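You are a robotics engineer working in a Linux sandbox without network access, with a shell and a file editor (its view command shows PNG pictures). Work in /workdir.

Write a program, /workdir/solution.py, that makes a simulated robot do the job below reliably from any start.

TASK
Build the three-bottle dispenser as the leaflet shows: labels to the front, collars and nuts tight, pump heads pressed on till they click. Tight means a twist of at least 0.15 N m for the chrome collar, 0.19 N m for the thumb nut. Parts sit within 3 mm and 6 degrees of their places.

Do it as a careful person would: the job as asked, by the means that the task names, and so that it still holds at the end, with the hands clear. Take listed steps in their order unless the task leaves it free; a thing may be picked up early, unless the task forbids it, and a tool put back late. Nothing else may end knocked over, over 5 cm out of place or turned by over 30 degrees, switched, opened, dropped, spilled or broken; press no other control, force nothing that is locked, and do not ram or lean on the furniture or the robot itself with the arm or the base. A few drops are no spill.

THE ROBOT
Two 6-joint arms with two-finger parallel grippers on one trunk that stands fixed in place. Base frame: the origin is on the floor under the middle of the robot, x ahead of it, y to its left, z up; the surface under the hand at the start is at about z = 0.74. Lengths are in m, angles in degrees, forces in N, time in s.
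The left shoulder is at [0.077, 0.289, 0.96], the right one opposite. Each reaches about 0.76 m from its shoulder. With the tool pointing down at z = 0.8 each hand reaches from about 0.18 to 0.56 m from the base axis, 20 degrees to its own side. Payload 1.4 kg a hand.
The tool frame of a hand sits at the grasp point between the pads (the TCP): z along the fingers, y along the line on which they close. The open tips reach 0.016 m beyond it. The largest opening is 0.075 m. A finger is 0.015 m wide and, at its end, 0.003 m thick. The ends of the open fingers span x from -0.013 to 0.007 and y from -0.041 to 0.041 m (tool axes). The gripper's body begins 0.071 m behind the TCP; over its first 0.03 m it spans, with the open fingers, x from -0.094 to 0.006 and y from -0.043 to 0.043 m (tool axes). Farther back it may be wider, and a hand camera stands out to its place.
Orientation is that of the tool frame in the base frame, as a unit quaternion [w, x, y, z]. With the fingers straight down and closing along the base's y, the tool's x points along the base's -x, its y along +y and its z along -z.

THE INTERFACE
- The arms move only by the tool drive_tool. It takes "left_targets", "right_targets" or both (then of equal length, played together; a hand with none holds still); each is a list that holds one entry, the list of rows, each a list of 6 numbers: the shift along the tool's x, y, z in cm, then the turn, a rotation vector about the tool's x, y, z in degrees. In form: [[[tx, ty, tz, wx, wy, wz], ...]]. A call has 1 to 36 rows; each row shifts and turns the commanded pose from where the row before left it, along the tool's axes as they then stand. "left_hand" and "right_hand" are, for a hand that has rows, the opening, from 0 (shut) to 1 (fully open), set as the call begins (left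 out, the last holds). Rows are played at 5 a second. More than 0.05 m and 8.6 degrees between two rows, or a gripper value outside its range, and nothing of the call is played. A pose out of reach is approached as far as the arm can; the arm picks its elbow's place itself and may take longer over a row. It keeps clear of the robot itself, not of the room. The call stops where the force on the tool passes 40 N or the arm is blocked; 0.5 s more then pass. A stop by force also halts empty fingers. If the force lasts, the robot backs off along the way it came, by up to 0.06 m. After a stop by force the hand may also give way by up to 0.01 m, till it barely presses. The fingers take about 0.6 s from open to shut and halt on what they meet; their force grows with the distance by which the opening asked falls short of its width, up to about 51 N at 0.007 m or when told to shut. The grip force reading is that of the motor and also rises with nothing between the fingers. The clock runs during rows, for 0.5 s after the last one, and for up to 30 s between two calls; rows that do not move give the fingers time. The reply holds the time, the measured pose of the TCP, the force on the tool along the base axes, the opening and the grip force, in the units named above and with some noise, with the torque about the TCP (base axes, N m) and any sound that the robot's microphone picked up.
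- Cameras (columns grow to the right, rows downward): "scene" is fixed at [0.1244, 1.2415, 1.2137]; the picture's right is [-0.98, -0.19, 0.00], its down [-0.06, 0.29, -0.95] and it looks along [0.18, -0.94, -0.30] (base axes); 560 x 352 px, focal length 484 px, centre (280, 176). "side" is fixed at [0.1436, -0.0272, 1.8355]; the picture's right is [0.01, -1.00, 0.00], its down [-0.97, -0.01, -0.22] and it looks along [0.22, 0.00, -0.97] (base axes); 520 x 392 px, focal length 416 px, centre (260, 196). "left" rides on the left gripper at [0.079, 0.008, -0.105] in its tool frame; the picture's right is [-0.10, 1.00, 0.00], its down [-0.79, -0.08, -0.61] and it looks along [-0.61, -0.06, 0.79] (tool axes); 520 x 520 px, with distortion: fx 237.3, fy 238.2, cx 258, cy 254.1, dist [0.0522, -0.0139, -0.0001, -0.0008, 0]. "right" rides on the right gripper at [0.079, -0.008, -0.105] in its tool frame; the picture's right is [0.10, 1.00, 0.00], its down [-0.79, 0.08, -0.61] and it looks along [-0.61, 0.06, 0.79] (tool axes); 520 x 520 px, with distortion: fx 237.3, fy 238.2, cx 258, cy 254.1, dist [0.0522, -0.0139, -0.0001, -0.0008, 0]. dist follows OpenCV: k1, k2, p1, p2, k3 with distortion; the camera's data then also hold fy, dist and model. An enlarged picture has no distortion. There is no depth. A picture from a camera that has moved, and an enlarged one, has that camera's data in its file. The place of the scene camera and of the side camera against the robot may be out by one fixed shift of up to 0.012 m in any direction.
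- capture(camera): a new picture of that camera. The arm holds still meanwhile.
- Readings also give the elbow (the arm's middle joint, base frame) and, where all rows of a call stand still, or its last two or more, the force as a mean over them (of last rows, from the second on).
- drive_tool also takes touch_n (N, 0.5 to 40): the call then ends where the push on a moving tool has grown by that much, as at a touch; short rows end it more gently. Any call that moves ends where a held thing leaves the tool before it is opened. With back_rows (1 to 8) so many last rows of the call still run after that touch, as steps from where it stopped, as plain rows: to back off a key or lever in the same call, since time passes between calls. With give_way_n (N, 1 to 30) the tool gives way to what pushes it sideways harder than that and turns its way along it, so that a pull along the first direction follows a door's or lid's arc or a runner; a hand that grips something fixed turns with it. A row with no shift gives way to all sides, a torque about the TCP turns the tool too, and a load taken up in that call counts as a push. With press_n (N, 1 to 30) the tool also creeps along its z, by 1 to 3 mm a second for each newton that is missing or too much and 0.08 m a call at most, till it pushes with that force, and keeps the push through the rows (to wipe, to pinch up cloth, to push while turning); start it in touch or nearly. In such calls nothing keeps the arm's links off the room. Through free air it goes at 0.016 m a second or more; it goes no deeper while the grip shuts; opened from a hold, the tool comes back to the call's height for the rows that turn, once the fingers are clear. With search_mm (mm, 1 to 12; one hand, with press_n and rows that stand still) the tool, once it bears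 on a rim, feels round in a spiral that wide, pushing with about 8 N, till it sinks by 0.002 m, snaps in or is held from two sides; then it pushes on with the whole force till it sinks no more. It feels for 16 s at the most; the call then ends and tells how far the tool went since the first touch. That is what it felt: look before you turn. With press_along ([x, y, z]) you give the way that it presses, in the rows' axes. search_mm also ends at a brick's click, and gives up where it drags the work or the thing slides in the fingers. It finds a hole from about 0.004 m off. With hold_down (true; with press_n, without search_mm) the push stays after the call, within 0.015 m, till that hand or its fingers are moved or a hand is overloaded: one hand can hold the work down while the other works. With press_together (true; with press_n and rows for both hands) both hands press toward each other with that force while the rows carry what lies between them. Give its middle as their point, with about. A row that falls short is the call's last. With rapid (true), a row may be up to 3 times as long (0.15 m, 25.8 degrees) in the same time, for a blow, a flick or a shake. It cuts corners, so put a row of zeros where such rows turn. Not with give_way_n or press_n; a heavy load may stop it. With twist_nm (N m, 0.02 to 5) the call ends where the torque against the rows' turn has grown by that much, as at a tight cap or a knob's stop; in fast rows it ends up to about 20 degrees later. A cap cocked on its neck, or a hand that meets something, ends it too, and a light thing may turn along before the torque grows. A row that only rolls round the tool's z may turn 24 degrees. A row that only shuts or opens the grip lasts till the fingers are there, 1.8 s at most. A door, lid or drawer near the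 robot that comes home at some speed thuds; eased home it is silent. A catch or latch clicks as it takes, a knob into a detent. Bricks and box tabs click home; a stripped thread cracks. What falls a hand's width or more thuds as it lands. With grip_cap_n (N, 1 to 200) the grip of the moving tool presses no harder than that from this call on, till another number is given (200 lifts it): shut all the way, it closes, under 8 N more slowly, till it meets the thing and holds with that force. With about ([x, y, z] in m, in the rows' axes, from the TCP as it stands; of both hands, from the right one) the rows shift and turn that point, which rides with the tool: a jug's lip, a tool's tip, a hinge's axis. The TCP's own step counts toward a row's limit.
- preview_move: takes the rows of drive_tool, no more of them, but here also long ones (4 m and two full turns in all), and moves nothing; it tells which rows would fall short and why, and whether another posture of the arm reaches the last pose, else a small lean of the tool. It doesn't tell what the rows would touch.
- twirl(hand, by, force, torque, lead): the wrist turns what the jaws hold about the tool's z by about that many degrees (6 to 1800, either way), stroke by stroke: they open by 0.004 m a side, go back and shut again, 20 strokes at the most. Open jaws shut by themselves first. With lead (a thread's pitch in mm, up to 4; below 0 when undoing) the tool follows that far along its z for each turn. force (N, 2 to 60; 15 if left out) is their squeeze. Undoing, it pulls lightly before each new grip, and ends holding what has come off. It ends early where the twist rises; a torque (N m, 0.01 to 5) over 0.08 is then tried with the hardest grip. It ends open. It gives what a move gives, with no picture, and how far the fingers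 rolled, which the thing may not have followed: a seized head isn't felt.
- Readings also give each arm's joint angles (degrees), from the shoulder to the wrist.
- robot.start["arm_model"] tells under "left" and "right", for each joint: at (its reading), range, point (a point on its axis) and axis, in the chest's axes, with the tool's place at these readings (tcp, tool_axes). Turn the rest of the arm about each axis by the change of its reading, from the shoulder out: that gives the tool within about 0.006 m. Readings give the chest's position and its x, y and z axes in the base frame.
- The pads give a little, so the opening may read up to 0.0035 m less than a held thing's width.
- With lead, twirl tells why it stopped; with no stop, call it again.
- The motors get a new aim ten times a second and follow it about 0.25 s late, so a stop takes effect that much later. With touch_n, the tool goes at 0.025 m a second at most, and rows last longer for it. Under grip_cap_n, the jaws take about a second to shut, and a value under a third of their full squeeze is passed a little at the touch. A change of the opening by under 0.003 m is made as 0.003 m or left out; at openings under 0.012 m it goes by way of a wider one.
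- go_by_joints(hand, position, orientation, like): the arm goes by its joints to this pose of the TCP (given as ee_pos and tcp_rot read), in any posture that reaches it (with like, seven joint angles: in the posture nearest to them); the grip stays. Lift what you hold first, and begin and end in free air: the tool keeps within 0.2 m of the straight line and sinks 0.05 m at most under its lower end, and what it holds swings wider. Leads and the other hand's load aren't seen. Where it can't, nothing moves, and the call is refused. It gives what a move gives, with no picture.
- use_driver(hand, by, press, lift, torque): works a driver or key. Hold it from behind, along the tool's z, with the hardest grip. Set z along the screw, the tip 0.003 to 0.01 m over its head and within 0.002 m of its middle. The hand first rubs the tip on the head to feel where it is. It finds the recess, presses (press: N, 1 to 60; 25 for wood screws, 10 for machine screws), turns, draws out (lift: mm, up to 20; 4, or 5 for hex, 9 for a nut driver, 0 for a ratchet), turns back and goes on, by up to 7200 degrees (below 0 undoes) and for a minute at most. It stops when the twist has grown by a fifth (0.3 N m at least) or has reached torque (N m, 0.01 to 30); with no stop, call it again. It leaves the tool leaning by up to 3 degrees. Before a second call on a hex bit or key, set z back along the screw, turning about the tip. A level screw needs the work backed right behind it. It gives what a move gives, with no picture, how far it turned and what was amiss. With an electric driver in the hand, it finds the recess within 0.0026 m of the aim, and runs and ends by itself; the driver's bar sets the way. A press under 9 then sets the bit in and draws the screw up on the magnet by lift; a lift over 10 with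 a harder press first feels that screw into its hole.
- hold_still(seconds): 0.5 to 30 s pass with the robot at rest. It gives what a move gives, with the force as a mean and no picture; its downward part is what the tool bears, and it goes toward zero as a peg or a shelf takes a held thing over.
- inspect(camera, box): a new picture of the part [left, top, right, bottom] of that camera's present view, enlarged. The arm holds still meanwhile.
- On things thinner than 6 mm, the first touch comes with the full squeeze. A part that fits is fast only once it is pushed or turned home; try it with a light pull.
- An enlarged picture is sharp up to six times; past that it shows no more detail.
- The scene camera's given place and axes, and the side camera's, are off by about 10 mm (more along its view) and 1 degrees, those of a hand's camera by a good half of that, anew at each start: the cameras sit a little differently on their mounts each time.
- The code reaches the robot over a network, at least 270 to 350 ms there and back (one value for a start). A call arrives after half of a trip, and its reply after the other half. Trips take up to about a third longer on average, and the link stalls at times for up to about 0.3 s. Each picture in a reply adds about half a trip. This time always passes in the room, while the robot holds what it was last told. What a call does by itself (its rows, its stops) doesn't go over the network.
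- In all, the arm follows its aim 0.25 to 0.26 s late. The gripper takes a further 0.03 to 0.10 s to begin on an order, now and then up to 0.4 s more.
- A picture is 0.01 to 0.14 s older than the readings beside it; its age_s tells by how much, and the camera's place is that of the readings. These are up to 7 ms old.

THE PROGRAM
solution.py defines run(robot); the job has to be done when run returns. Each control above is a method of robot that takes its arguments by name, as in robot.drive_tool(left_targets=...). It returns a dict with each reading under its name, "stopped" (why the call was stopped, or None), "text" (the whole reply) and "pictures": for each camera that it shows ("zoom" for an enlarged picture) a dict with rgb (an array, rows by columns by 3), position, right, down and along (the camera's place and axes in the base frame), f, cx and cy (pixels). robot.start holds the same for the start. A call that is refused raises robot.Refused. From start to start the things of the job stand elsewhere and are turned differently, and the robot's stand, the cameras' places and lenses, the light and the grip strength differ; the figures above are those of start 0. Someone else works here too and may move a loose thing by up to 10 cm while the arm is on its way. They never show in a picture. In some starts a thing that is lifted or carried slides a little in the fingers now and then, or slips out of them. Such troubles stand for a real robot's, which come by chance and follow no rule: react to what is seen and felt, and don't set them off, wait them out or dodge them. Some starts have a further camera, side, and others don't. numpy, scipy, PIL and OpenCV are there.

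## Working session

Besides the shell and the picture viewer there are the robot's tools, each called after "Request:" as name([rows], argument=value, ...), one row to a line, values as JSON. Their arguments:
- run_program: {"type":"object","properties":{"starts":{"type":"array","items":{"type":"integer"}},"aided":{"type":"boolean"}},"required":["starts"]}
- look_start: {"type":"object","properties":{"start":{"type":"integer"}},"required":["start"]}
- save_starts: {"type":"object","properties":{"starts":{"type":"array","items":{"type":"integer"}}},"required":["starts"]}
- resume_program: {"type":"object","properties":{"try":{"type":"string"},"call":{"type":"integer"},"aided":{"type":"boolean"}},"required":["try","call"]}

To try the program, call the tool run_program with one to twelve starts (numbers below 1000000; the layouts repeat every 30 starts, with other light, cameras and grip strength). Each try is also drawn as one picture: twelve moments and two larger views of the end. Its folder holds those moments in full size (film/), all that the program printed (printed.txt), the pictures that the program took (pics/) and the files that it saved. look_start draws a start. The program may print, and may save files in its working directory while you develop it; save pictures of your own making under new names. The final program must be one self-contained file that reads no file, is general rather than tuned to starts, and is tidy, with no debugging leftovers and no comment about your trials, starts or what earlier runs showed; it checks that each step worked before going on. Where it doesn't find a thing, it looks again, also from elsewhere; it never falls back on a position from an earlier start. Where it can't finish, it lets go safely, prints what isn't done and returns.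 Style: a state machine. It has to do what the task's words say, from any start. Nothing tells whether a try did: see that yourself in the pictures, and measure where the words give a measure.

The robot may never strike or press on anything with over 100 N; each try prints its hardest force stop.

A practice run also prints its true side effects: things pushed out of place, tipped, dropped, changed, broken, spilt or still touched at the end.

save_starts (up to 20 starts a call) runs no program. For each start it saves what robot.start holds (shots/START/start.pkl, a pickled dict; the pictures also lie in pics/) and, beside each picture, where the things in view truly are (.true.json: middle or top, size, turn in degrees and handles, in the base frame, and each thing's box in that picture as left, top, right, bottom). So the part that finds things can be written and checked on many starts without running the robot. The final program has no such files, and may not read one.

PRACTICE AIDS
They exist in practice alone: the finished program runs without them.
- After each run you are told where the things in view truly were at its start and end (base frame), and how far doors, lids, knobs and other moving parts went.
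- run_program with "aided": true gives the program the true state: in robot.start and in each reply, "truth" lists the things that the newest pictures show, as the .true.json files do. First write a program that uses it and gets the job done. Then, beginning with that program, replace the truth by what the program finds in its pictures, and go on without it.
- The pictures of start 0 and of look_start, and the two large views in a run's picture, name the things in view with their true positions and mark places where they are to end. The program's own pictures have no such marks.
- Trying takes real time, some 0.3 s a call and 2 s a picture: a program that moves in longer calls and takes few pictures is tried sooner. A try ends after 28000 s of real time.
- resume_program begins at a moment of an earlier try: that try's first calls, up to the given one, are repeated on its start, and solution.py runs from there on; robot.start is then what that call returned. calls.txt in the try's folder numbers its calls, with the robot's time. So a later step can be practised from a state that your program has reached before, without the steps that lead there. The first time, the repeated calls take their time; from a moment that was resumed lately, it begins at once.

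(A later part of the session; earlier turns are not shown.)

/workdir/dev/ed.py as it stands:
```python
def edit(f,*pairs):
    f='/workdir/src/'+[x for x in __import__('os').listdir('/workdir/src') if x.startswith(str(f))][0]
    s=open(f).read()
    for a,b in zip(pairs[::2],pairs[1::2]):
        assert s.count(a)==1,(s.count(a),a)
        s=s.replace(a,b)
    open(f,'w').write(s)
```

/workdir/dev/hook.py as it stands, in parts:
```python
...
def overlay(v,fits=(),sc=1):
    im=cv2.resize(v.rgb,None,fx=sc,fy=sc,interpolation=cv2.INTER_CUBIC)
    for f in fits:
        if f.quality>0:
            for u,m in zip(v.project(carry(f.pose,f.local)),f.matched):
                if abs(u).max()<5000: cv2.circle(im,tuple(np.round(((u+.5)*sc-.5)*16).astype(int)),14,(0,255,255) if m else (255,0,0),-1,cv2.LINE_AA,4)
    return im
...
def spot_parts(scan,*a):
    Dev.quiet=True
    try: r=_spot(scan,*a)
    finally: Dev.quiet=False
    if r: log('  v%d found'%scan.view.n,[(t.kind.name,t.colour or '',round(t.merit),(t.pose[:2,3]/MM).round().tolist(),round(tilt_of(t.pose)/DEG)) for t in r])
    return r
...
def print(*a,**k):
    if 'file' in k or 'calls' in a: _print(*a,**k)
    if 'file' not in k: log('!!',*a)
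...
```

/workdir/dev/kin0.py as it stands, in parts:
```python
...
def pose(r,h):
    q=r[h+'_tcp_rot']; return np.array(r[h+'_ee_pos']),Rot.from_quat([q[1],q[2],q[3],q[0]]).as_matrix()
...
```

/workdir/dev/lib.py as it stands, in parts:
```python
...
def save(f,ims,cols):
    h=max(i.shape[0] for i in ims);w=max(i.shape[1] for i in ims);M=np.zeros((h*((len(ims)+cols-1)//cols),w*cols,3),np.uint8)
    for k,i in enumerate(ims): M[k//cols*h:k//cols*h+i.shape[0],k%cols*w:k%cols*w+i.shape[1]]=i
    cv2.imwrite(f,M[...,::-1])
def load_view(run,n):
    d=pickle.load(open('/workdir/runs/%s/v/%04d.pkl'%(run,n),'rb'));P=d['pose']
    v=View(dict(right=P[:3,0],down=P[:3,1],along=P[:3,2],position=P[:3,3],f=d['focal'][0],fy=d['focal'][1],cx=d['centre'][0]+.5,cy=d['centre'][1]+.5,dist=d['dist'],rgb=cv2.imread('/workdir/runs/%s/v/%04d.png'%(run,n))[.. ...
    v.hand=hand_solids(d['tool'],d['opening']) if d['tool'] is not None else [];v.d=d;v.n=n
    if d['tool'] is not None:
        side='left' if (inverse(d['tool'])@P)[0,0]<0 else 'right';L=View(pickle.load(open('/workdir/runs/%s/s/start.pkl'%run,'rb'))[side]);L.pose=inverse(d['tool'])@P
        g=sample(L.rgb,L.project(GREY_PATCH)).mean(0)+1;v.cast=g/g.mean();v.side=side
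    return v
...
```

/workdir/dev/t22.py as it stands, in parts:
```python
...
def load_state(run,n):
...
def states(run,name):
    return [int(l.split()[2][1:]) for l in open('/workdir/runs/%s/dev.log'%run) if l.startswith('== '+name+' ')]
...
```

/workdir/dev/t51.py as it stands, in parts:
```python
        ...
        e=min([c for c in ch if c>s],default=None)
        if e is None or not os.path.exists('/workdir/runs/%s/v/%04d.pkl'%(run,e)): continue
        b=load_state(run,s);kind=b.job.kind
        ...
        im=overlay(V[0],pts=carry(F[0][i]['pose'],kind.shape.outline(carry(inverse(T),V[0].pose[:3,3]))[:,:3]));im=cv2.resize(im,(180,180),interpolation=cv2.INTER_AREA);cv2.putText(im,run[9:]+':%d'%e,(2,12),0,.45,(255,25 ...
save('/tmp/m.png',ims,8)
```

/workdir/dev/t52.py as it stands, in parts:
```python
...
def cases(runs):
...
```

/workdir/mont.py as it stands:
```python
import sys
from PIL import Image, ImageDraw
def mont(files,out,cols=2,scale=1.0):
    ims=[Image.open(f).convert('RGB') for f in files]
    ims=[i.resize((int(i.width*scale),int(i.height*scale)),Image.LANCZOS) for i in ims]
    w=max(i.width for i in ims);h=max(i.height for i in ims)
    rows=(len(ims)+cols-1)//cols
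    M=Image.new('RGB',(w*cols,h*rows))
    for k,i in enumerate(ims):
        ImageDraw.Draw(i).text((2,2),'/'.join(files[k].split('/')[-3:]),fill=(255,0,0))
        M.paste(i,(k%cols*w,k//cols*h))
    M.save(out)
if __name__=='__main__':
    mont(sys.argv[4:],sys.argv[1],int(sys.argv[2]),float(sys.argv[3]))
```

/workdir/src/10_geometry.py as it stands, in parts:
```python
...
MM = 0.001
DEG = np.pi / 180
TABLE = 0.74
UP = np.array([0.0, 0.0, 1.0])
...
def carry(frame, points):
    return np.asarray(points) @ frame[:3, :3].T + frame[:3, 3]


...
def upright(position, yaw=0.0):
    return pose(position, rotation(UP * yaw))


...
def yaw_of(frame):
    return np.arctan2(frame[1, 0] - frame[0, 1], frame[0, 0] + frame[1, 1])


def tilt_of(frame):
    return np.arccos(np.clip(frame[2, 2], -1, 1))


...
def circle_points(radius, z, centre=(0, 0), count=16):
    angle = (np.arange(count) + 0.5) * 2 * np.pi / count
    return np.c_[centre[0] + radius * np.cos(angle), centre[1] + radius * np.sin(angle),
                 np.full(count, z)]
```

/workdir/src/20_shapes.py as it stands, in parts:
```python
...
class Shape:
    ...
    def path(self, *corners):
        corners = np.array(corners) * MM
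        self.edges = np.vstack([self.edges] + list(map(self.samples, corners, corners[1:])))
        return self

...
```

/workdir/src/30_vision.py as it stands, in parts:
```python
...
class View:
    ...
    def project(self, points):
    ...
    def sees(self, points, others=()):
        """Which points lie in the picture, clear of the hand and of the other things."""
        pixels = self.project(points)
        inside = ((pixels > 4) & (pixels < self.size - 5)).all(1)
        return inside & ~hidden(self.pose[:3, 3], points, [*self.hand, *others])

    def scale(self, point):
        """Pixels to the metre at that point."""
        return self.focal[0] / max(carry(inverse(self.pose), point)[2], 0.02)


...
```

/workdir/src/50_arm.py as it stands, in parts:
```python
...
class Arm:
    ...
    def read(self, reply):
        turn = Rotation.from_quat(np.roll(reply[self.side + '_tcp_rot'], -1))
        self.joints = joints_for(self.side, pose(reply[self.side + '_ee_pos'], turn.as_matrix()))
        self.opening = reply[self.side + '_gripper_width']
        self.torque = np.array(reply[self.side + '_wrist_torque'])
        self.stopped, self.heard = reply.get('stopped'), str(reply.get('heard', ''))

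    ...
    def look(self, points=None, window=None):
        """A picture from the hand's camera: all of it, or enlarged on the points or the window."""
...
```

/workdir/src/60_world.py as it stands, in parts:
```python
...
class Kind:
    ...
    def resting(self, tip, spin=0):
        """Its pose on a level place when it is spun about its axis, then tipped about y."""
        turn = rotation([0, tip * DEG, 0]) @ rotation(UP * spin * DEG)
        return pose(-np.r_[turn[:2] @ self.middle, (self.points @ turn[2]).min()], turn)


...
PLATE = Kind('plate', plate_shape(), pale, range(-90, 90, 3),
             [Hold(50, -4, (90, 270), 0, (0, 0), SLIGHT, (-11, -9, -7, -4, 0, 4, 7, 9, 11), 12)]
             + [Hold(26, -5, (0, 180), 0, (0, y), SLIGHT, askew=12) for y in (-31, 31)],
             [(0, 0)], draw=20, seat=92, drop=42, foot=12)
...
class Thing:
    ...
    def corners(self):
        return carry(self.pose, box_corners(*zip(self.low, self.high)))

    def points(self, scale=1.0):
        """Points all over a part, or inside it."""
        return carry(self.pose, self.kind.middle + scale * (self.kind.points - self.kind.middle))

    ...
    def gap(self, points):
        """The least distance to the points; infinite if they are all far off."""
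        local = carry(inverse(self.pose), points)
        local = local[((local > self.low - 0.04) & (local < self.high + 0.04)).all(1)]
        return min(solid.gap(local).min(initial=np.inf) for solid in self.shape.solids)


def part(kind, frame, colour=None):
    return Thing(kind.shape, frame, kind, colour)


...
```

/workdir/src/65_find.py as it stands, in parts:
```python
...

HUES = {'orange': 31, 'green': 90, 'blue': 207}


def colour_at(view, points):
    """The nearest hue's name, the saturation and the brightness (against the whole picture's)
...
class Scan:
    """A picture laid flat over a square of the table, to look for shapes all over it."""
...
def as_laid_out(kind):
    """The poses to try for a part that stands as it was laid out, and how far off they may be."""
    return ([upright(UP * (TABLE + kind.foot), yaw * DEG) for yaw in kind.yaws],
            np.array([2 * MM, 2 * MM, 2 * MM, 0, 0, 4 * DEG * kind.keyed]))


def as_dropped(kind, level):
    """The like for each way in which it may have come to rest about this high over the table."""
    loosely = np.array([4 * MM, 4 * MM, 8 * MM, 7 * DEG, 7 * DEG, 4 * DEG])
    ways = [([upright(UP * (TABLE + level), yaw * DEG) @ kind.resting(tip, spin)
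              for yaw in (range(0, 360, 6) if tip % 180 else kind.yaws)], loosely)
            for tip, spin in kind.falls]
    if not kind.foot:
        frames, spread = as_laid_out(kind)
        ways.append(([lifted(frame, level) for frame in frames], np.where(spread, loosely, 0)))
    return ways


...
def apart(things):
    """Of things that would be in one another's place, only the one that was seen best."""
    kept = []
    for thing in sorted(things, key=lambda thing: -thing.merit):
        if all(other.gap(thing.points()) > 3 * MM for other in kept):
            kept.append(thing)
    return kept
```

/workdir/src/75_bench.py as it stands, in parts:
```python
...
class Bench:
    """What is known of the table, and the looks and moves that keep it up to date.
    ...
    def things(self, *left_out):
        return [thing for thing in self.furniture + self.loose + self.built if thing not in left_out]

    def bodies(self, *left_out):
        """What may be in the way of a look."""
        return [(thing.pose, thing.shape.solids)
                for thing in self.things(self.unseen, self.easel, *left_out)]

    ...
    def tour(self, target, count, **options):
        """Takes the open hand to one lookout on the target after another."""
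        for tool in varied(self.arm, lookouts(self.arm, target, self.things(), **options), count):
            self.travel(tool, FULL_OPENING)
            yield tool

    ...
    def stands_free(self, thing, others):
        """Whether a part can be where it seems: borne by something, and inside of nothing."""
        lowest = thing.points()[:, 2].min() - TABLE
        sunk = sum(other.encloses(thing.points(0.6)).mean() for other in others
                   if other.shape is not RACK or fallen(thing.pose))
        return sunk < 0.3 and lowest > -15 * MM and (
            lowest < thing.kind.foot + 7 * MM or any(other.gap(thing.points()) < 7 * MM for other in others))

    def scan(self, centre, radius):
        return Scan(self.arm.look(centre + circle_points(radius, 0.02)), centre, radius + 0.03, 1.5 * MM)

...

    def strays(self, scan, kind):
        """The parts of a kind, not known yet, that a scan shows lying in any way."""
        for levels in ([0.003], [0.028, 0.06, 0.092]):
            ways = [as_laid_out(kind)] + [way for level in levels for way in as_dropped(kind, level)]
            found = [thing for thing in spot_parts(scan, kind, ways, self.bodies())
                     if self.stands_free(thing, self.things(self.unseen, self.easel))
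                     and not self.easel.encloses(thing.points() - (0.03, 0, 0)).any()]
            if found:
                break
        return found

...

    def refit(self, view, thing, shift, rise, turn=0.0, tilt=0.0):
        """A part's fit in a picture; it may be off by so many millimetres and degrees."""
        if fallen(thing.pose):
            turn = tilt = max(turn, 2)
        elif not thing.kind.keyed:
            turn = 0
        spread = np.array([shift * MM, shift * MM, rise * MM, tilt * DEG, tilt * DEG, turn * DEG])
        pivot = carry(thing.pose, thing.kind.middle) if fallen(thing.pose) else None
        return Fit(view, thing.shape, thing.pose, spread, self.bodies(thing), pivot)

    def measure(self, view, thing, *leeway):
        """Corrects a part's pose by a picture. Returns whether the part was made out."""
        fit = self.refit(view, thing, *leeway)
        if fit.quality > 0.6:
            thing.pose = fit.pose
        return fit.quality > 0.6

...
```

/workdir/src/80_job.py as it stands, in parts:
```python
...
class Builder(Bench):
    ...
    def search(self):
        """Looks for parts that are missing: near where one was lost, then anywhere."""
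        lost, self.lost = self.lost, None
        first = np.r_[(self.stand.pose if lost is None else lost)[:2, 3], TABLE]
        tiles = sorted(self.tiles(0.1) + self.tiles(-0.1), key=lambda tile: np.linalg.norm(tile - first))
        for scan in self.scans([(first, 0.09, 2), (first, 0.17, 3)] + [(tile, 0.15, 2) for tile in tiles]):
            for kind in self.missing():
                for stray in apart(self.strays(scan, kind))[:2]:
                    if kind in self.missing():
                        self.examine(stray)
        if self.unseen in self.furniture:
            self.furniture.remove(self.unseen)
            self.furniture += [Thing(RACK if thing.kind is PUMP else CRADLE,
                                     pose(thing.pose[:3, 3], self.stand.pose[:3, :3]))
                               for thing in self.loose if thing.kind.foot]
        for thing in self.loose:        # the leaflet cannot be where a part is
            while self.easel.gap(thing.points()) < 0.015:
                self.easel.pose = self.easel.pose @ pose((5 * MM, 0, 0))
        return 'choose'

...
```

```bash
cd /workdir; wc -l /tmp/a.txt /tmp/b.txt; tail -n1 /tmp/a.txt /tmp/b.txt; cat /tmp/a.txt /tmp/b.txt | awk '$8>="m0.58"' | sort -k3,3 -k8,8 | cut -c1-110
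```

```text
  204 /tmp/a.txt
  165 /tmp/b.txt
  369 total
==> /tmp/a.txt <==
02715 221 bottle tilt0 z47 d 12 m0.76 q 81/8 85/10 89/10 null 0.23 0.18 sc1.2

==> /tmp/b.txt <==
0273 1089 pump tilt82 z8 d 25 m0.69 q 83/10 89/2 79/9 null 0.35 0.29 sc1.3
0294 167 bottle tilt0 z48 d 28 m0.61 q 73/10 77/10 54/10 null 0.23 0.17 sc2.4
0297 202 bottle tilt0 z48 d 30 m0.63 q 78/10 77/10 57/10 null 0.29 0.22 sc2.1
0294 139 bottle tilt0 z46 d 28 m0.68 q 73/10 73/10 80/10 null 0.25 0.15 sc3.1
0290 190 bottle tilt0 z47 d 20 m0.69 q 86/10 75/10 71/10 null 0.30 0.22 sc2.2
0273 372 bottle tilt0 z48 d 22 m0.70 q 80/10 80/10 75/10 null 0.34 0.24 sc2.1
0290 143 bottle tilt83 z26 d 6 m0.70 q 81/10 75/10 78/10 null 0.40 0.27 sc5.3
0297 256 bottle tilt88 z22 d 30 m0.70 q 91/10 70/10 72/10 null 0.26 0.19 sc1.8
0273 197 bottle tilt0 z48 d 22 m0.71 q 78/10 76/10 83/10 null 0.31 0.23 sc1.8
0273 337 bottle tilt0 z48 d 22 m0.71 q 78/10 75/10 85/10 null 0.33 0.24 sc2.0
0273 407 bottle tilt0 z49 d 22 m0.71 q 79/10 72/10 87/10 null 0.29 0.24 sc1.5
0273 512 bottle tilt0 z49 d 22 m0.71 q 78/10 76/10 84/10 null 0.30 0.23 sc1.8
0273 722 bottle tilt0 z48 d 22 m0.71 q 77/10 76/10 84/10 null 0.32 0.24 sc1.6
0273 792 bottle tilt0 z48 d 22 m0.71 q 79/10 77/10 83/10 null 0.33 0.24 sc1.5
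0273 862 bottle tilt0 z50 d 22 m0.71 q 82/10 76/10 79/10 null 0.33 0.24 sc1.5
0273 967 bottle tilt0 z48 d 22 m0.71 q 79/10 73/10 84/10 null 0.33 0.25 sc1.4
0290 315 bottle tilt0 z48 d 20 m0.71 q 85/10 79/10 72/10 null 0.29 0.21 sc2.5
0294 424 bottle tilt78 z39 d 13 m0.71 q 85/10 77/10 75/10 null 0.31 0.23 sc1.9
0297 281 bottle tilt0 z48 d 27 m0.71 q 80/10 79/10 79/10 null 0.24 0.20 sc2.6
0273 267 bottle tilt0 z49 d 22 m0.72 q 81/10 75/10 86/10 null 0.31 0.24 sc1.6
0273 302 bottle tilt0 z50 d 22 m0.72 q 79/10 78/10 83/10 null 0.30 0.24 sc1.5
0273 477 bottle tilt0 z48 d 22 m0.72 q 76/10 80/10 86/10 null 0.34 0.24 sc1.9
0273 652 bottle tilt0 z49 d 22 m0.72 q 78/10 77/10 87/10 null 0.34 0.24 sc1.5
0273 757 bottle tilt0 z49 d 22 m0.72 q 80/10 77/10 84/10 null 0.32 0.24 sc1.9
0294 533 bottle tilt0 z47 d 31 m0.72 q 81/10 77/10 82/10 null 0.23 0.16 sc1.7
0297 137 bottle tilt0 z48 d 29 m0.72 q 74/10 90/10 77/10 null 0.30 0.20 sc2.9
0273 232 bottle tilt0 z48 d 22 m0.73 q 78/10 81/10 85/10 null 0.31 0.24 sc1.7
0273 547 bottle tilt0 z48 d 21 m0.73 q 81/10 78/10 86/10 null 0.32 0.23 sc1.6
0273 582 bottle tilt0 z49 d 22 m0.73 q 81/10 77/10 86/10 null 0.31 0.24 sc1.7
0273 617 bottle tilt0 z48 d 22 m0.73 q 77/10 80/10 87/10 null 0.33 0.24 sc2.0
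0273 687 bottle tilt0 z49 d 22 m0.73 q 80/10 79/10 87/10 null 0.31 0.24 sc1.7
0273 827 bottle tilt0 z48 d 22 m0.73 q 81/10 76/10 87/10 null 0.32 0.24 sc1.6
0273 932 bottle tilt0 z47 d 22 m0.73 q 85/10 73/10 87/10 null 0.29 0.22 sc2.8
02913 198 bottle tilt0 z50 d 26 m0.73 q 77/10 79/10 89/10 null 0.24 0.15 sc1.1
0294 453 bottle tilt0 z48 d 16 m0.73 q 83/10 85/10 75/10 null 0.21 0.17 sc1.8
0273 162 bottle tilt0 z48 d 22 m0.74 q 83/10 78/10 86/10 null 0.33 0.25 sc1.9
0273 442 bottle tilt0 z48 d 22 m0.74 q 83/10 79/10 86/10 null 0.29 0.22 sc2.0
0273 897 bottle tilt0 z47 d 22 m0.74 q 83/10 80/10 86/10 null 0.34 0.25 sc1.9
02913 252 bottle tilt0 z49 d 18 m0.75 q 91/10 85/10 76/8 null 0.36 0.26 sc1.3
0294 348 bottle tilt91 z22 d 37 m0.75 q 84/10 84/10 86/9 null 0.24 0.14 sc2.6
0297 110 bottle tilt88 z22 d 30 m0.75 q 76/10 83/10 92/10 null 0.30 0.20 sc2.3
02715 128 bottle tilt0 z47 d 12 m0.76 q 82/9 86/10 89/10 null 0.22 0.18 sc1.2
02715 159 bottle tilt0 z47 d 12 m0.76 q 80/9 87/10 87/10 null 0.22 0.19 sc1.7
02715 190 bottle tilt0 z47 d 12 m0.76 q 80/9 86/10 88/10 null 0.24 0.19 sc1.4
02715 221 bottle tilt0 z47 d 12 m0.76 q 81/8 85/10 89/10 null 0.23 0.18 sc1.2
0290 293 bottle tilt90 z22 d 19 m0.76 q 87/10 78/10 92/8 null 0.30 0.21 sc2.6
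0294 247 bottle tilt90 z23 d 45 m0.76 q 79/10 93/10 84/7 null 0.18 0.12 sc1.8
0290 165 bottle tilt90 z20 d 19 m0.77 q 89/10 77/10 93/10 null 0.25 0.21 sc3.1
02913 113 bottle tilt0 z49 d 19 m0.77 q 84/10 91/10 83/10 null 0.25 0.20 sc1.8
0290 262 bottle tilt90 z23 d 15 m0.78 q 84/10 88/7 93/10 null 0.43 0.29 sc1.7
0290 94 bottle tilt0 z48 d 19 m0.78 q 90/10 89/10 83/10 null 0.33 0.28 sc2.0
02913 174 bottle tilt93 z22 d 26 m0.78 q 90/10 79/10 95/10 null 0.23 0.14 sc2.3
02913 92 bottle tilt0 z49 d 19 m0.78 q 90/10 91/10 79/10 null 0.26 0.20 sc1.6
0294 222 bottle tilt90 z23 d 23 m0.78 q 85/10 93/8 88/10 null 0.46 0.22 sc1.7
0294 372 bottle tilt0 z47 d 30 m0.78 q 88/10 83/10 89/10 null 0.25 0.16 sc2.3
0294 113 bottle tilt91 z22 d 32 m0.79 q 92/10 80/10 92/10 null 0.33 0.18 sc3.0
0297 91 bottle tilt89 z20 d 31 m0.79 q 85/10 85/10 93/10 null 0.30 0.19 sc2.6
0294 509 bottle tilt89 z21 d 14 m0.81 q 88/10 95/10 89/8 null 0.32 0.19 sc2.6
0290 1188 collar tilt88 z76 d 71 m0.58 q 64/10 72/9 60/6 null 0.54 0.49 sc4.5
0297 969 collar tilt86 z18 d 234 m0.58 q 77/10 76/10 42/10 null 0.47 0.42 sc1.3
0294 990 collar tilt98 z42 d 999 m0.59 q 51/9 82/10 82/2 null 0.57 0.46 sc0.8
0297 1158 collar tilt88 z18 d 999 m0.59 q 80/10 null 0.53 0.41 sc0.0
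0297 1216 collar tilt88 z22 d 999 m0.59 q 80/10 null 0.49 0.36 sc0.0
0297 592 collar tilt86 z39 d 999 m0.59 q 62/5 97/8 16/3 null 0.60 0.43 sc1.1
0290 1253 collar tilt110 z28 d 95 m0.60 q 87/10 57/8 43/2 null 0.62 0.52 sc1.7
0290 810 collar tilt81 z43 d 78 m0.60 q 60/7 34/3 99/7 null 0.63 0.54 sc0.7
0297 1098 collar tilt89 z22 d 241 m0.60 q 81/10 null 0.49 0.35 sc0.0
0290 1127 collar tilt90 z18 d 306 m0.61 q 0/0 0/0 83/10 null 0.62 0.41 sc0.0
0290 739 collar tilt82 z41 d 104 m0.61 q 50/6 0/0 92/9 null 0.57 0.41 sc1.4
0290 1294 collar tilt88 z45 d 117 m0.62 q 63/8 63/8 83/9 null 0.56 0.51 sc3.1
0290 1315 collar tilt84 z109 d 96 m0.62 q 0/0 0/0 85/9 null 0.64 0.46 sc0.0
0290 888 collar tilt83 z105 d 44 m0.62 q 58/6 55/3 91/9 null 0.61 0.46 sc2.2
0290 964 collar tilt93 z19 d 224 m0.63 q 85/10 79/10 47/10 null 0.60 0.49 sc1.1
0290 1204 collar tilt90 z19 d 284 m0.64 q 70/2 65/2 85/10 null 0.58 0.41 sc0.0
0297 1226 collar tilt89 z21 d 229 m0.64 q 72/10 72/10 71/10 null 0.54 0.48 sc0.8
0297 1140 collar tilt88 z20 d 229 m0.65 q 73/10 72/10 71/10 null 0.61 0.49 sc0.5
0297 1202 collar tilt86 z19 d 999 m0.65 q 74/10 74/10 70/10 null 0.58 0.47 sc0.6
0297 1019 collar tilt73 z20 d 144 m0.66 q 96/7 73/8 64/9 null 0.66 0.29 sc1.6
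0290 1097 collar tilt90 z19 d 325 m0.68 q 0/0 0/0 92/10 null 0.62 0.44 sc0.0
0297 955 collar tilt91 z21 d 241 m0.68 q 81/10 79/10 null 0.61 0.40 sc1.7
0290 505 collar tilt178 z8 d 999 m0.69 q 79/10 83/10 67/2 null 0.43 0.36 sc0.3
0297 1186 collar tilt87 z21 d 999 m0.69 q 82/10 80/10 null 0.57 0.41 sc1.3
0294 1054 collar tilt178 z7 d 999 m0.70 q 71/10 81/10 85/10 null 0.41 0.34 sc1.5
0297 1086 collar tilt89 z19 d 240 m0.71 q 79/10 80/10 79/10 null 0.64 0.47 sc3.1
0297 1172 collar tilt92 z22 d 999 m0.72 q 79/10 80/10 80/10 null 0.59 0.41 sc1.5
0290 1061 collar tilt85 z17 d 287 m0.73 q 98/7 68/10 92/8 null 0.65 0.45 sc1.0
0297 977 collar tilt86 z20 d 207 m0.73 q 81/10 82/10 84/8 null 0.67 0.45 sc2.3
0290 528 collar tilt90 z15 d 12 m0.76 q 88/10 86/10 81/10 null 0.41 0.34 sc0.7
0294 789 collar tilt178 z8 d 13 m0.76 q 87/10 78/10 89/10 null 0.37 0.30 sc0.9
02913 402 collar tilt178 z10 d 18 m0.78 q 88/10 80/10 93/10 null 0.38 0.33 sc1.1
02913 443 collar tilt84 z21 d 28 m0.78 q 85/10 89/10 87/10 null 0.40 0.32 sc0.9
0294 1104 collar tilt89 z17 d 6 m0.79 q 90/10 82/10 91/10 null 0.41 0.35 sc1.4
0294 1153 collar tilt0 z7 d 3 m0.79 q 94/10 95/10 77/10 null 0.32 0.26 sc0.8
0290 452 collar tilt0 z7 d 15 m0.80 q 89/10 87/8 95/10 null 0.31 0.27 sc1.0
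0294 812 collar tilt88 z16 d 37 m0.80 q 95/10 90/10 82/10 null 0.50 0.34 sc1.6
0297 1248 collar tilt0 z7 d 26 m0.80 q 95/10 84/10 91/10 null 0.26 0.22 sc0.9
02913 590 collar tilt0 z6 d 16 m0.81 q 96/10 0/0 95/10 null 0.23 0.21 sc1.3
0294 1127 collar tilt0 z8 d 10 m0.83 q 92/10 95/10 92/10 null 0.31 0.25 sc0.9
0290 551 collar tilt0 z7 d 14 m0.84 q 94/10 95/10 91/10 null 0.28 0.25 sc0.7
0294 837 collar tilt0 z9 d 34 m0.85 q 95/10 97/10 93/10 null 0.26 0.20 sc1.1
0297 503 collar tilt0 z7 d 29 m0.85 q 98/10 92/10 94/10 null 0.33 0.22 sc1.3
02913 468 collar tilt0 z11 d 26 m0.86 q 95/10 96/10 96/10 null 0.31 0.24 sc0.8
0294 921 collar tilt0 z8 d 17 m0.86 q 98/10 95/10 95/10 null 0.30 0.24 sc0.8
02913 539 collar tilt0 z7 d 15 m0.87 q 96/10 99/10 95/10 null 0.27 0.22 sc0.7
02913 778 head tilt0 z10 d 18 m0.81 q 88/10 90/10 94/10 null 0.24 0.20 sc1.2
0297 1481 head tilt179 z11 d 29 m0.81 q 93/10 86/10 93/10 null 0.42 0.32 sc1.1
0297 1496 head tilt179 z10 d 999 m0.85 q 94/10 95/10 95/10 null 0.31 0.23 sc1.1
0294 1385 nut tilt89 z41 d 299 m0.59 q 54/10 94/10 51/10 null 0.59 0.52 sc3.4
0294 1481 nut tilt106 z41 d 243 m0.61 q 67/10 69/8 70/10 null 0.53 0.38 sc3.2
02913 687 nut tilt0 z7 d 16 m0.81 q 86/10 95/10 91/10 null 0.36 0.26 sc0.8
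0297 1433 nut tilt0 z8 d 29 m0.81 q 86/10 94/10 91/10 null 0.25 0.20 sc1.9
0297 1367 nut tilt0 z7 d 999 m0.83 q 93/10 94/10 91/10 null 0.28 0.20 sc1.7
0297 1411 nut tilt91 z13 d 27 m0.83 q 85/10 97/10 96/10 null 0.45 0.31 sc1.2
02913 729 nut tilt0 z7 d 16 m0.84 q 91/10 93/10 96/10 null 0.35 0.23 sc0.7
0297 1299 plate tilt4 z7 d 25 m0.66 q 77/10 82/4 72/10 null 0.45 0.34 sc1.0
0294 1199 plate tilt0 z-2 d 17 m0.68 q 92/7 86/3 70/10 null 0.42 0.32 sc0.6
0290 1395 plate tilt10 z22 d 16 m0.72 q 90/8 76/2 84/9 null 0.49 0.36 sc0.7
0290 1358 plate tilt10 z24 d 16 m0.73 q 89/8 74/2 86/9 null 0.48 0.37 sc0.6
0290 1415 plate tilt11 z22 d 15 m0.73 q 89/8 76/2 86/9 null 0.51 0.36 sc0.9
0290 1377 plate tilt10 z23 d 15 m0.74 q 92/8 73/2 87/9 null 0.48 0.35 sc0.7
0290 1433 plate tilt10 z23 d 16 m0.74 q 86/9 85/2 87/9 null 0.50 0.38 sc0.6
0290 1448 plate tilt11 z21 d 15 m0.74 q 89/9 85/2 87/9 null 0.46 0.35 sc1.2
0290 1339 plate tilt11 z22 d 15 m0.75 q 90/7 89/2 89/8 null 0.45 0.35 sc1.2
0294 1214 plate tilt1 z1 d 16 m0.75 q 90/10 90/7 76/10 null 0.52 0.37 sc1.4
02913 642 plate tilt4 z9 d 25 m0.79 q 90/10 90/10 86/10 null 0.55 0.41 sc1.4
0273 1063 pump tilt83 z3 d 25 m0.68 q 84/9 61/2 79/9 null 0.47 0.35 sc2.1
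0273 1076 pump tilt83 z7 d 25 m0.69 q 80/10 86/2 81/9 null 0.38 0.29 sc1.0
0273 1089 pump tilt82 z8 d 25 m0.69 q 83/10 89/2 79/9 null 0.35 0.29 sc1.3
0297 430 pump tilt83 z8 d 30 m0.69 q 74/10 69/10 88/10 null 0.36 0.25 sc2.3
0273 1050 pump tilt82 z8 d 23 m0.70 q 85/10 88/2 78/9 null 0.33 0.28 sc1.0
0294 686 pump tilt83 z9 d 12 m0.71 q 70/9 94/7 81/10 null 0.42 0.32 sc2.2
02913 327 pump tilt84 z7 d 21 m0.74 q 78/10 84/10 84/10 null 0.44 0.34 sc2.3
0294 630 pump tilt82 z4 d 5 m0.74 q 79/10 82/10 89/10 null 0.47 0.35 sc3.7
0294 709 pump tilt84 z6 d 6 m0.74 q 74/10 78/10 95/10 null 0.46 0.33 sc2.2
0290 383 pump tilt82 z9 d 15 m0.77 q 82/10 90/10 87/10 null 0.49 0.39 sc1.5
0294 603 pump tilt84 z10 d 7 m0.78 q 75/10 94/8 95/10 null 0.37 0.31 sc1.7
0297 393 pump tilt83 z4 d 26 m0.82 q 92/8 95/10 91/10 null 0.40 0.30 sc2.7
0297 407 pump tilt83 z7 d 23 m0.83 q 92/8 93/10 94/10 null 0.39 0.29 sc2.5
0297 379 pump tilt83 z4 d 27 m0.84 q 94/8 94/10 95/10 null 0.41 0.31 sc2.5
0297 365 pump tilt83 z4 d 26 m0.85 q 94/8 96/10 97/10 null 0.44 0.31 sc2.8
```

```bash
cd /workdir; kill -- -$(cat /tmp/bash_jobs.1000/9a8c33e4b8ae/pid) 2>/dev/null; for r in 0 7 13 4; do echo "-- $r"; awk '/^== /{s=$3} /^!!/{print s,$0}' runs/029_start$r/dev.log | grep -v 'bring: dropped' | cut -c1-70 | tr '\n' ';' ; echo; done; ls runs/029_start7 runs/029_start7/film
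```

```text
-- 0
@83 !! DROP at [-63. 206.  14.];@129 !! DROP at [123. 168.  53.];@156 !! bring: the left hand did not arrive (stopped in row 19 (left h;@237 !! DROP at [-34. -58.  47.];@371 !! DROP at [ 51. -24.  56.];@440 !! DROP at [81. -7. 80.];@484 !! DROP at [  90. -154.   65.];@580 !! DROP at [ 29. -80. 144.];@748 !! grip: the fingers missed the collar;@892 !! approach: the collar is not where it was;@969 !! approach: the left hand did not arrive (stopped in row 33 (lef;@1067 !! grip: the fingers missed the collar;@1101 !! choose: there is no way to bring the collar at -62 mm;@1131 !! choose: there is no way to bring the collar at -62 mm;@1208 !! choose: there is no way to bring the collar at -62 mm;@1258 !! approach: the collar is not where it was;@1302 !! grip: the fingers missed the collar;@1319 !! GAVE UP collar at -62 mm;@1328 !! DROP at [ 63.  29. 144.];@1346 !! grip: the fingers missed the plate;@1365 !! grip: the fingers missed the plate;@1384 !! grip: the fingers missed the plate;@1402 !! grip: the fingers missed the plate;@1422 !! grip: the fingers missed the plate;@1438 !! approach: the plate is not where it was;@1469 !! calls 1469 time 5003.8 real 4155;
-- 7
@79 !! DROP at [-34.  78.  49.];@96 !! approach: the bottle is not where it was;@189 !! DROP at [-111.  128.   19.];@240 !! DROP at [-36. 126.  34.];@354 !! DROP at [ 62. -91.   7.];@490 !! DROP at [-100.  -38.   12.];@538 !! DROP at [-19. -22. 188.];@957 !! choose: there is no way to bring the collar at 0 mm;@981 !! choose: there is no way to bring the collar at 0 mm;@1024 !! approach: the collar is not where it was;@1090 !! choose: there is no way to bring the collar at 0 mm;@1098 !! choose: there is no way to bring the collar at 0 mm;@1144 !! approach: the collar is not where it was;@1176 !! choose: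 there is no way to bring the collar at 0 mm;@1188 !! choose: there is no way to bring the collar at 0 mm;@1206 !! approach: the collar is not where it was;@1230 !! GAVE UP collar at 0 mm;@1237 !! DROP at [  78. -177.   16.];@1286 !! DROP at [ 80. 133.  77.];@1355 !! DROP at [-109.   16.    9.];@1400 !! DROP at [ -14. -185.   78.];@1469 !! DROP at [-57.  34. 142.];@1504 !! calls 1504 time 5010.5 real 5811;
-- 13
@81 !! DROP at [-119.  152.   12.];@101 !! grip: the fingers missed the bottle;@162 !! DROP at [-43. 346.  32.];@240 !! DROP at [-19.   6.  38.];@315 !! DROP at [ 67. -60.  13.];@390 !! DROP at [ 36. -32.  71.];@509 !! DROP at [  52. -228.   30.];@577 !! DROP at [ 122. -155.   16.];@631 !! DROP at [122. 164.  27.];@675 !! DROP at [-121.  -93.   56.];@718 !! DROP at [ -29. -169.  105.];@767 !! DROP at [-110.  -98.   34.];@814 !! DROP at [-81. -96.  53.];@1093 !! GAVE UP head at -62 mm;@1093 !! calls 1093 time 3844.0 real 3802;
-- 4
@80 !! DROP at [ 68. 196.  43.];@158 !! bring: the left hand did not arrive (stopped in row 6 (left ha;@206 !! DROP at [108. 165.  52.];@290 !! insert: the bottle does not go down;@332 !! insert: the bottle does not go down;@393 !! bring: the left hand did not arrive (stopped in row 5 (left ha;@498 !! DROP at [-71. -67.  36.];@582 !! bring: the right hand did not arrive (stopped in row 20 (right;@673 !! DROP at [ 116. -154.   10.];@777 !! DROP at [ 32. -20.  56.];@876 !! DROP at [-52. -74. 138.];@959 !! DROP at [  63. -100.  153.];@1142 !! bring: the right hand did not arrive (stopped in row 11 (righ;@1188 !! DROP at [ 84.  30. 105.];@1257 !! DROP at [-164.  -22.   61.];@1263 !! check_stand: no clear way for the left hand;@1486 !! approach: the nut is not where it was;@1792 !! calls 1792 time 6106.0 real 5513;
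runs/029_start7:
calls.txt
dev.log
film
film.png
pics
printed.txt
s
solution.py
v

runs/029_start7/film:
00_0s.png
01_71s.png
02_201s.png
03_458s.png
04_798s.png
05_1246s.png
06_1712s.png
07_2621s.png
08_3066s.png
09_3592s.png
10_4424s.png
11_5011s.png
```

```bash
cd /workdir; cat > dev/t53.py <<'E'
# where were things of a kind between calls a and b: RUN kind a b
exec(open('/workdir/dev/t22.py').read().split("if __name__")[0])
run,name,a,b=sys.argv[1:5];seen={};B=load_state(run,min(s for s in states(run,'search') if s>=int(a)))
print('stand',B.stand.pose[:3,3]/MM,yaw_of(B.stand.pose)/DEG)
for f in sorted(glob.glob('/workdir/runs/%s/v/*.pkl'%run)):
    n=int(f[-8:-4])
    if int(a)<=n<=int(b):
        for t in pickle.load(open(f,'rb'))['truth']:
            if name in t['name']: seen.setdefault((t['name'][-12:],tuple((np.array(t['centre'])*1000).round().astype(int).tolist()),t['tilt'],t['yaw']),[]).append(n)
for k,v in seen.items(): print(k,v[:12],len(v))
E
python3 dev/t53.py 029_start7 collar 538 950; python3 dev/t53.py 029_start0 collar 580 745;  python3 dev/t53.py 029_start13 head 814 1093; python3 dev/t53.py 029_start4 nut 1257 1400
```

```text
stand [464.38 -26.57 740.  ] 0.7910774662773346
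('hrome collar', (533, -222, 747), 0, -90.0) [538, 546, 547, 549, 551, 553, 556, 560, 562, 565, 567, 569] 121
('hrome collar', (431, -212, 760), 0, -100.0) [538] 1
('hrome collar', (470, 63, 848), 0, 151.0) [538, 546, 547, 549, 551, 553, 556, 560, 562, 565, 567, 569] 121
('hrome collar', (116, -176, 54), 180, -3.0) [546, 547, 549, 551, 553, 556, 560, 562, 565, 567, 569, 572] 120
stand [358.61  59.58 740.  ] 0.4334413001347754
('hrome collar', (455, -94, 757), 1, 56.0) [580] 1
('hrome collar', (369, 50, 852), 10, 77.0) [580, 587, 588, 590, 592, 594, 596, 598, 600, 602, 605, 607] 74
('hrome collar', (370, 113, 848), 0, -16.0) [580, 587, 588, 590, 592, 594, 596, 598, 600, 602, 605, 607] 74
('hrome collar', (624, -166, 756), 90, 37.0) [587, 588, 590, 592, 594, 596, 598, 600, 602, 605, 607, 609] 73
stand [439.25  97.03 740.  ] -0.8832742160494106
('pump head', (410, 163, 882), 0, -90.0) [814, 822, 824, 826, 828, 830, 832, 834, 836, 838, 840, 842] 124
('pump head', (374, -133, 758), 0, -106.0) [814] 1
('pump head', (367, -284, 750), 0, -95.0) [814, 822, 824, 826, 828, 830, 832, 834, 836, 838, 840, 842] 115
('pump head', (369, -16, 761), 126, -121.0) [822, 824, 826, 828, 830, 832, 834, 836, 838, 840, 842, 844] 123
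('pump head', (368, -283, 764), 0, -95.0) [1079] 1
('pump head', (413, 99, 896), 0, -90.0) [1081, 1082] 2
('pump head', (410, 98, 887), 1, -90.0) [1084, 1085] 2
('pump head', (410, 99, 886), 0, -90.0) [1087, 1088] 2
('pump head', (414, 101, 882), 1, -91.0) [1090] 1
('pump head', (410, 100, 881), 3, -88.0) [1093] 1
stand [434.93 102.7  740.  ] -3.0284642897877028
('thumb nut', (257, -116, 755), 1, -73.0) [1257] 1
('thumb nut', (284, -244, 747), 0, -81.0) [1257, 1267, 1269, 1271, 1273, 1275, 1277, 1280, 1282, 1284, 1287, 1289] 61
('thumb nut', (741, 589, 7), 0, -172.0) [1267, 1269, 1271, 1273, 1275, 1277, 1280, 1282, 1284, 1287, 1289, 1291] 60
```

View /workdir/runs/029_start7/film/07_2621s.png

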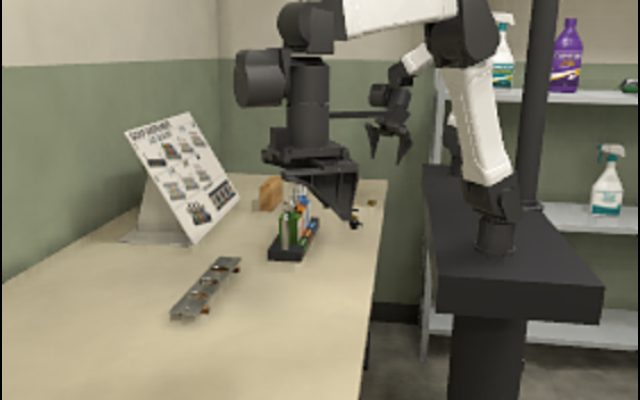

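```bash
cd /workdir; cat > dev/t54.py <<'E'
exec(open('/workdir/dev/t22.py').read().split("if __name__")[0])
import os
run,a,b=sys.argv[1:4];c=np.array(list(map(float,sys.argv[4:7])))*MM;ims=[];R=float(sys.argv[7]) if len(sys.argv)>7 else .06
for n in range(int(a),int(b)):
    if os.path.exists('/workdir/runs/%s/v/%04d.pkl'%(run,n)):
        v=load_view(run,n)
        if v.sees(c[None]).all():
            u=v.project(c);r=int(R*v.scale(c));im=cv2.resize(cv2.getRectSubPix(v.rgb,(2*r,2*r),tuple(u)),(200,200),interpolation=cv2.INTER_CUBIC);cv2.putText(im,'%d %.1f'%(n,v.scale(c)*MM),(2,12),0,.45,(255,255,0));ims.append(im)
save('/tmp/m.png',ims[:12],6)
E
python3 dev/t54.py 029_start13 822 900 369 -16 761; cp /tmp/m.png /tmp/m1.png; python3 dev/t54.py 029_start0 587 745 624 -166 756 .09; python3 mont.py /tmp/m.png 1 1 /tmp/m1.png /tmp/m.png
```

```text
(no output)
```

View /tmp/m.png

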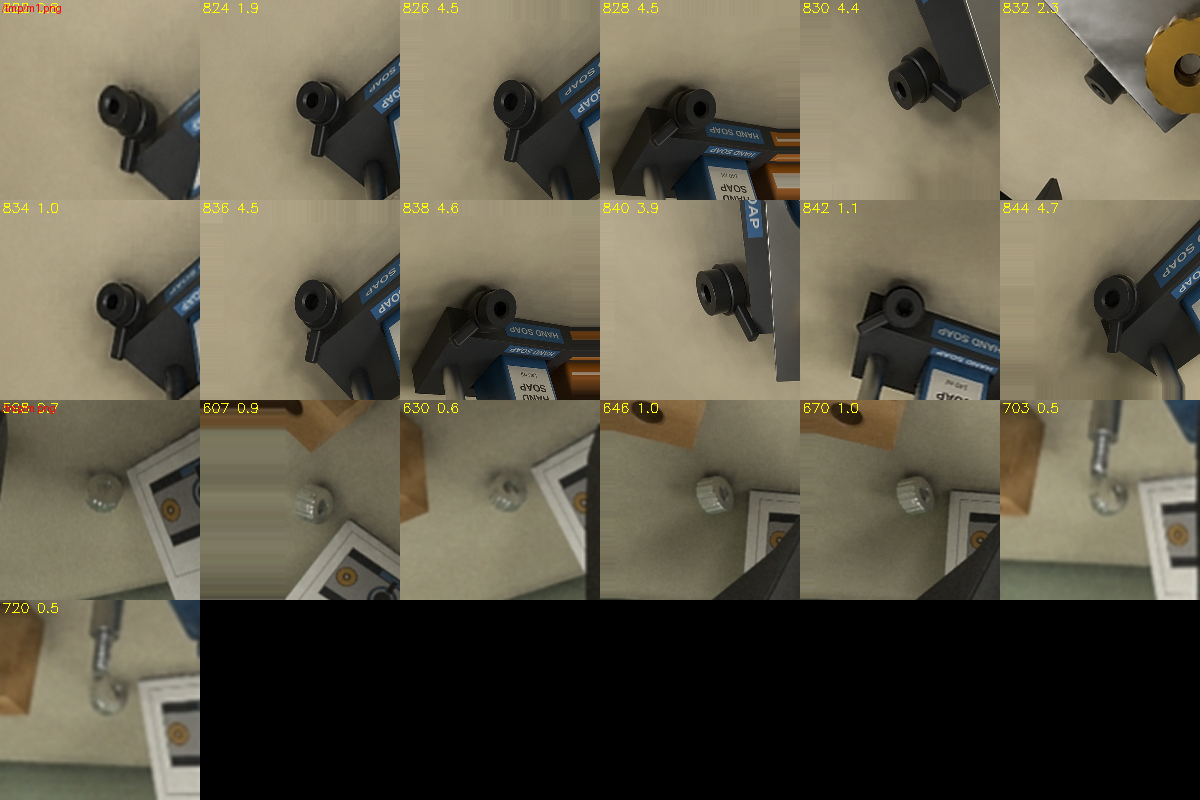

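```bash
cd /workdir; cat dev/ed.py; cat > /tmp/e.py <<'E'
exec(open('/workdir/dev/ed.py').read())
edit(65,'''def as_dropped(kind, level):
    """The like for each way in which it may have come to rest about this high over the table."""
    loosely = np.array([4 * MM, 4 * MM, 8 * MM, 7 * DEG, 7 * DEG, 4 * DEG])
    ways = [([upright(UP * (TABLE + level), yaw * DEG) @ kind.resting(tip, spin)
              for yaw in (range(0, 360, 6) if tip % 180 else kind.yaws)], loosely)
''','''def as_dropped(kind, level):
    """The like for each way in which it may have come to rest about this high over the table."""
    ways = [([upright(UP * (TABLE + level), yaw * DEG) @ kind.resting(tip, spin)
              for yaw in (range(0, 360, 6) if tip % 180 else kind.yaws)], LOOSELY)
''','''np.where(spread, loosely, 0)))
    return ways
''','''np.where(spread, LOOSELY, 0)))
    return ways


def as_leaning(kind, level):
    """The like for a part that leans on something."""
    return [([upright(UP * (TABLE + level), yaw * DEG) @ kind.resting(tip, spin)
              for yaw in range(0, 360, 18) for spin in kind.yaws[::2]], LOOSELY * (1, 1, 1, 1, 1, 2))
            for tip in range(20, 170, 18)]
''','''HUES = {'orange': 31, 'green': 90, 'blue': 207}
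''','''HUES = {'orange': 31, 'green': 90, 'blue': 207}
LEVELS = (0.003, 0.028, 0.06, 0.092)        # over the table, at which a part may come to rest
LOOSELY = np.array([4 * MM, 4 * MM, 8 * MM, 7 * DEG, 7 * DEG, 4 * DEG])
''')
s=open('/workdir/src/75_bench.py').read()
a=s.index('    def strays(');b=s.index('    def refit(')
s=s[:a]+'''    def agreement(self, views, thing, leeway=2):
        """How well a part fits all these pictures."""
        fits = [self.refit(view, thing, leeway, leeway, 2) for view in views]
        return sum(fit.quality * fit.share for fit in fits) / (sum(fit.share for fit in fits) + 0.35)

    def stands_out(self, views, thing):
        """How much better it fits than it would right beside. Mere clutter fits anywhere."""
        shifts = circle_points(max(0.55 * np.ptp(thing.kind.points, axis=0).min(), 0.01), 0, count=8)
        return self.agreement(views, thing) - max(
            self.agreement(views, part(thing.kind, pose(shift) @ thing.pose), 1) for shift in shifts)

    def strays(self, scan, kind, ways):
        """The parts of a kind, not known yet, that a scan shows at rest in one of these ways."""
        return [thing for thing in spot_parts(scan, kind, ways, self.bodies())
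                if self.stands_free(thing, self.things(self.unseen, self.easel))]

    def suspects(self, scan, kind):
        """The few places in a scan where a lost part seems to be."""
        for levels in (LEVELS[:1], LEVELS[1:]):
            ways = [as_laid_out(kind)] + [way for level in levels for way in as_dropped(kind, level)]
            found = [thing for thing in apart(self.strays(scan, kind, ways))[:8]
                     if self.stands_out([scan.view], thing) > 0.08]
            if found:
                break
        return found[:2]

    def likeliest(self, views, guesses):
        """The guess that fits these pictures best, after each of them has had its say."""
        guesses = sorted(guesses, key=lambda guess: -self.agreement(views, guess))[:3]
        for guess in map(copy.copy, guesses[:]):
            for view in views * 2:
                self.measure(view, guess, 2, 2, 3)
            guesses.append(guess)
        return max(guesses, key=lambda guess: self.agreement(views, guess))

    def examine(self, stray):
        """Looks at a stray part from close by and from several sides, to see how it lies."""
        kind, centre, views = stray.kind, carry(stray.pose, stray.kind.middle), []
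        self.furniture.append(stray)
        try:
            for _ in self.tour(centre, 3, reach=0.2 if kind is not PLATE else 0.3):
                views.append(self.arm.look(centre + 1.6 * (stray.corners() - centre)))
        finally:
            self.furniture.remove(stray)
        for view, other in itertools.product(views, self.loose):
            if other.gap(stray.points()) < 0.01:        # it may have bumped into this one
                self.measure(view, other, 4, 1, 6)
        self.make_out(views, stray)

    def make_out(self, views, stray):
        """Takes note of a stray part if these pictures bear it out."""
        kind, centre = stray.kind, carry(stray.pose, stray.kind.middle)
        scans = [Scan(view, centre, 0.02, 1.5 * MM) for view in views]
        levels = [level for level in LEVELS if level < stray.points()[:, 2].min() - TABLE + 0.02]
        for manner in (as_dropped, as_leaning):
            ways = [as_laid_out(kind)] + [way for level in levels for way in manner(kind, level)]
            stray = self.likeliest(views, sum((self.strays(scan, kind, ways) for scan in scans), [stray]))
            if self.agreement(views, stray) > 0.74:
                break
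        if self.agreement(views, stray) > 0.58 and self.stands_out(views, stray) > 0.17:
            stray.merit = np.inf
            self.loose.append(stray)

'''+s[b:]
open('/workdir/src/75_bench.py','w').write(s)
edit(80,'for stray in apart(self.strays(scan, kind))[:2]:','for stray in self.suspects(scan, kind):')
E
python3 /tmp/e.py
cat > dev/t55.py <<'E'
# make_out on saved examine calls: RUN:first-last[:step] ...
exec(open('/workdir/dev/t52.py').read().split("if __name__=='__main__':\n    out")[0])
ims=[]
for a in sys.argv[2:]:
    run,ns_=a.split(':');want=list(map(int,ns_.split(',')))
    for run,s,kind,ns,G,tr in cases([run]):
        if ns[0] not in want: continue
        b=load_state(run,s);V=[load_view(run,n) for n in ns];n0=len(b.loose);t0=time.time();L=[]
        _l=Bench.likeliest
        b.likeliest=lambda v,g:(L.append(_l(b,v,g)),L[-1])[1]
        b.make_out(V,part(kind,G[0]));ok=len(b.loose)>n0;del b.loose[n0:];t=L[-1];c=carry(t.pose,kind.middle)
        print(run[:3]+run[9:],ns[0],kind.name,'OK' if ok else '--','tilt',[round(tilt_of(x.pose)/DEG) for x in L],'z%.0f'%((c[2]-TABLE)/MM),'truth',min([(round(np.linalg.norm(c-x['centre'])*1000),x['tilt']) for x in tr],default=None),'m%.2f out%.2f'%(b.agreement(V,t),b.stands_out(V,t)),'%.0fs'%(time.time()-t0),flush=True)
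        ims.append(cv2.resize(overlay(V[0],[b.refit(V[0],t,2,2,2)]),(200,200),interpolation=cv2.INTER_AREA))
save(sys.argv[1],ims,6)
E
export OMP_NUM_THREADS=1; timeout 550 python3 dev/t55.py /tmp/m1.png 029_start13:826,836,844,443 029_start0:143,1339,505 029_start4:424,167 >/tmp/a.txt 2>&1 & timeout 550 python3 dev/t55.py /tmp/m2.png 029_start0:1061,1294,964 029_start7:1172,977,1299,430 029_start4:1481,1054 > /tmp/b.txt 2>&1; wait; cat /tmp/a.txt /tmp/b.txt
```

```text
def edit(f,*pairs):
    f='/workdir/src/'+[x for x in __import__('os').listdir('/workdir/src') if x.startswith(str(f))][0]
    s=open(f).read()
    for a,b in zip(pairs[::2],pairs[1::2]):
        assert s.count(a)==1,(s.count(a),a)
        s=s.replace(a,b)
    open(f,'w').write(s)
02913 443 collar OK tilt [84] z21 truth (28, 90) m0.78 out0.39 11s
02913 826 head OK tilt [174, 127] z22 truth (15, 126) m0.83 out0.46 61s
02913 836 head OK tilt [164, 126] z22 truth (17, 126) m0.83 out0.45 58s
02913 844 head OK tilt [170, 127] z21 truth (15, 126) m0.84 out0.48 54s
0290 143 bottle OK tilt [83, 83] z26 truth (6, 97) m0.70 out0.30 35s
0290 505 collar OK tilt [178, 178] z9 truth None m0.71 out0.31 26s
0290 1339 plate OK tilt [11] z22 truth (15, 10) m0.75 out0.20 8s
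0294 167 bottle OK tilt [0, 1] z47 truth (29, 0) m0.70 out0.47 36s
0294 424 bottle OK tilt [103, 74] z40 truth (15, 74) m0.73 out0.45 30s
0290 964 collar -- tilt [93, 93] z20 truth (224, 0) m0.65 out0.04 16s
0290 1061 collar -- tilt [85, 85] z22 truth (295, 0) m0.76 out0.04 31s
0290 1294 collar -- tilt [88, 88] z45 truth (117, 0) m0.62 out0.01 26s
0297 430 pump OK tilt [83, 83] z7 truth (27, 83) m0.70 out0.31 28s
0297 977 collar -- tilt [86, 89] z22 truth (208, 0) m0.74 out0.11 18s
0297 1172 collar -- tilt [92, 92] z22 truth None m0.72 out0.12 29s
/workdir/src/65_find.py:52: RuntimeWarning: invalid value encountered in divide
  return total.real / len(flat)
0297 1299 plate -- tilt [4, 164] z40 truth (44, 3) m0.75 out0.12 42s
0294 1054 collar OK tilt [178, 178] z7 truth None m0.70 out0.31 23s
0294 1481 nut -- tilt [106, 115] z20 truth (247, 0) m0.65 out-0.02 20s
```

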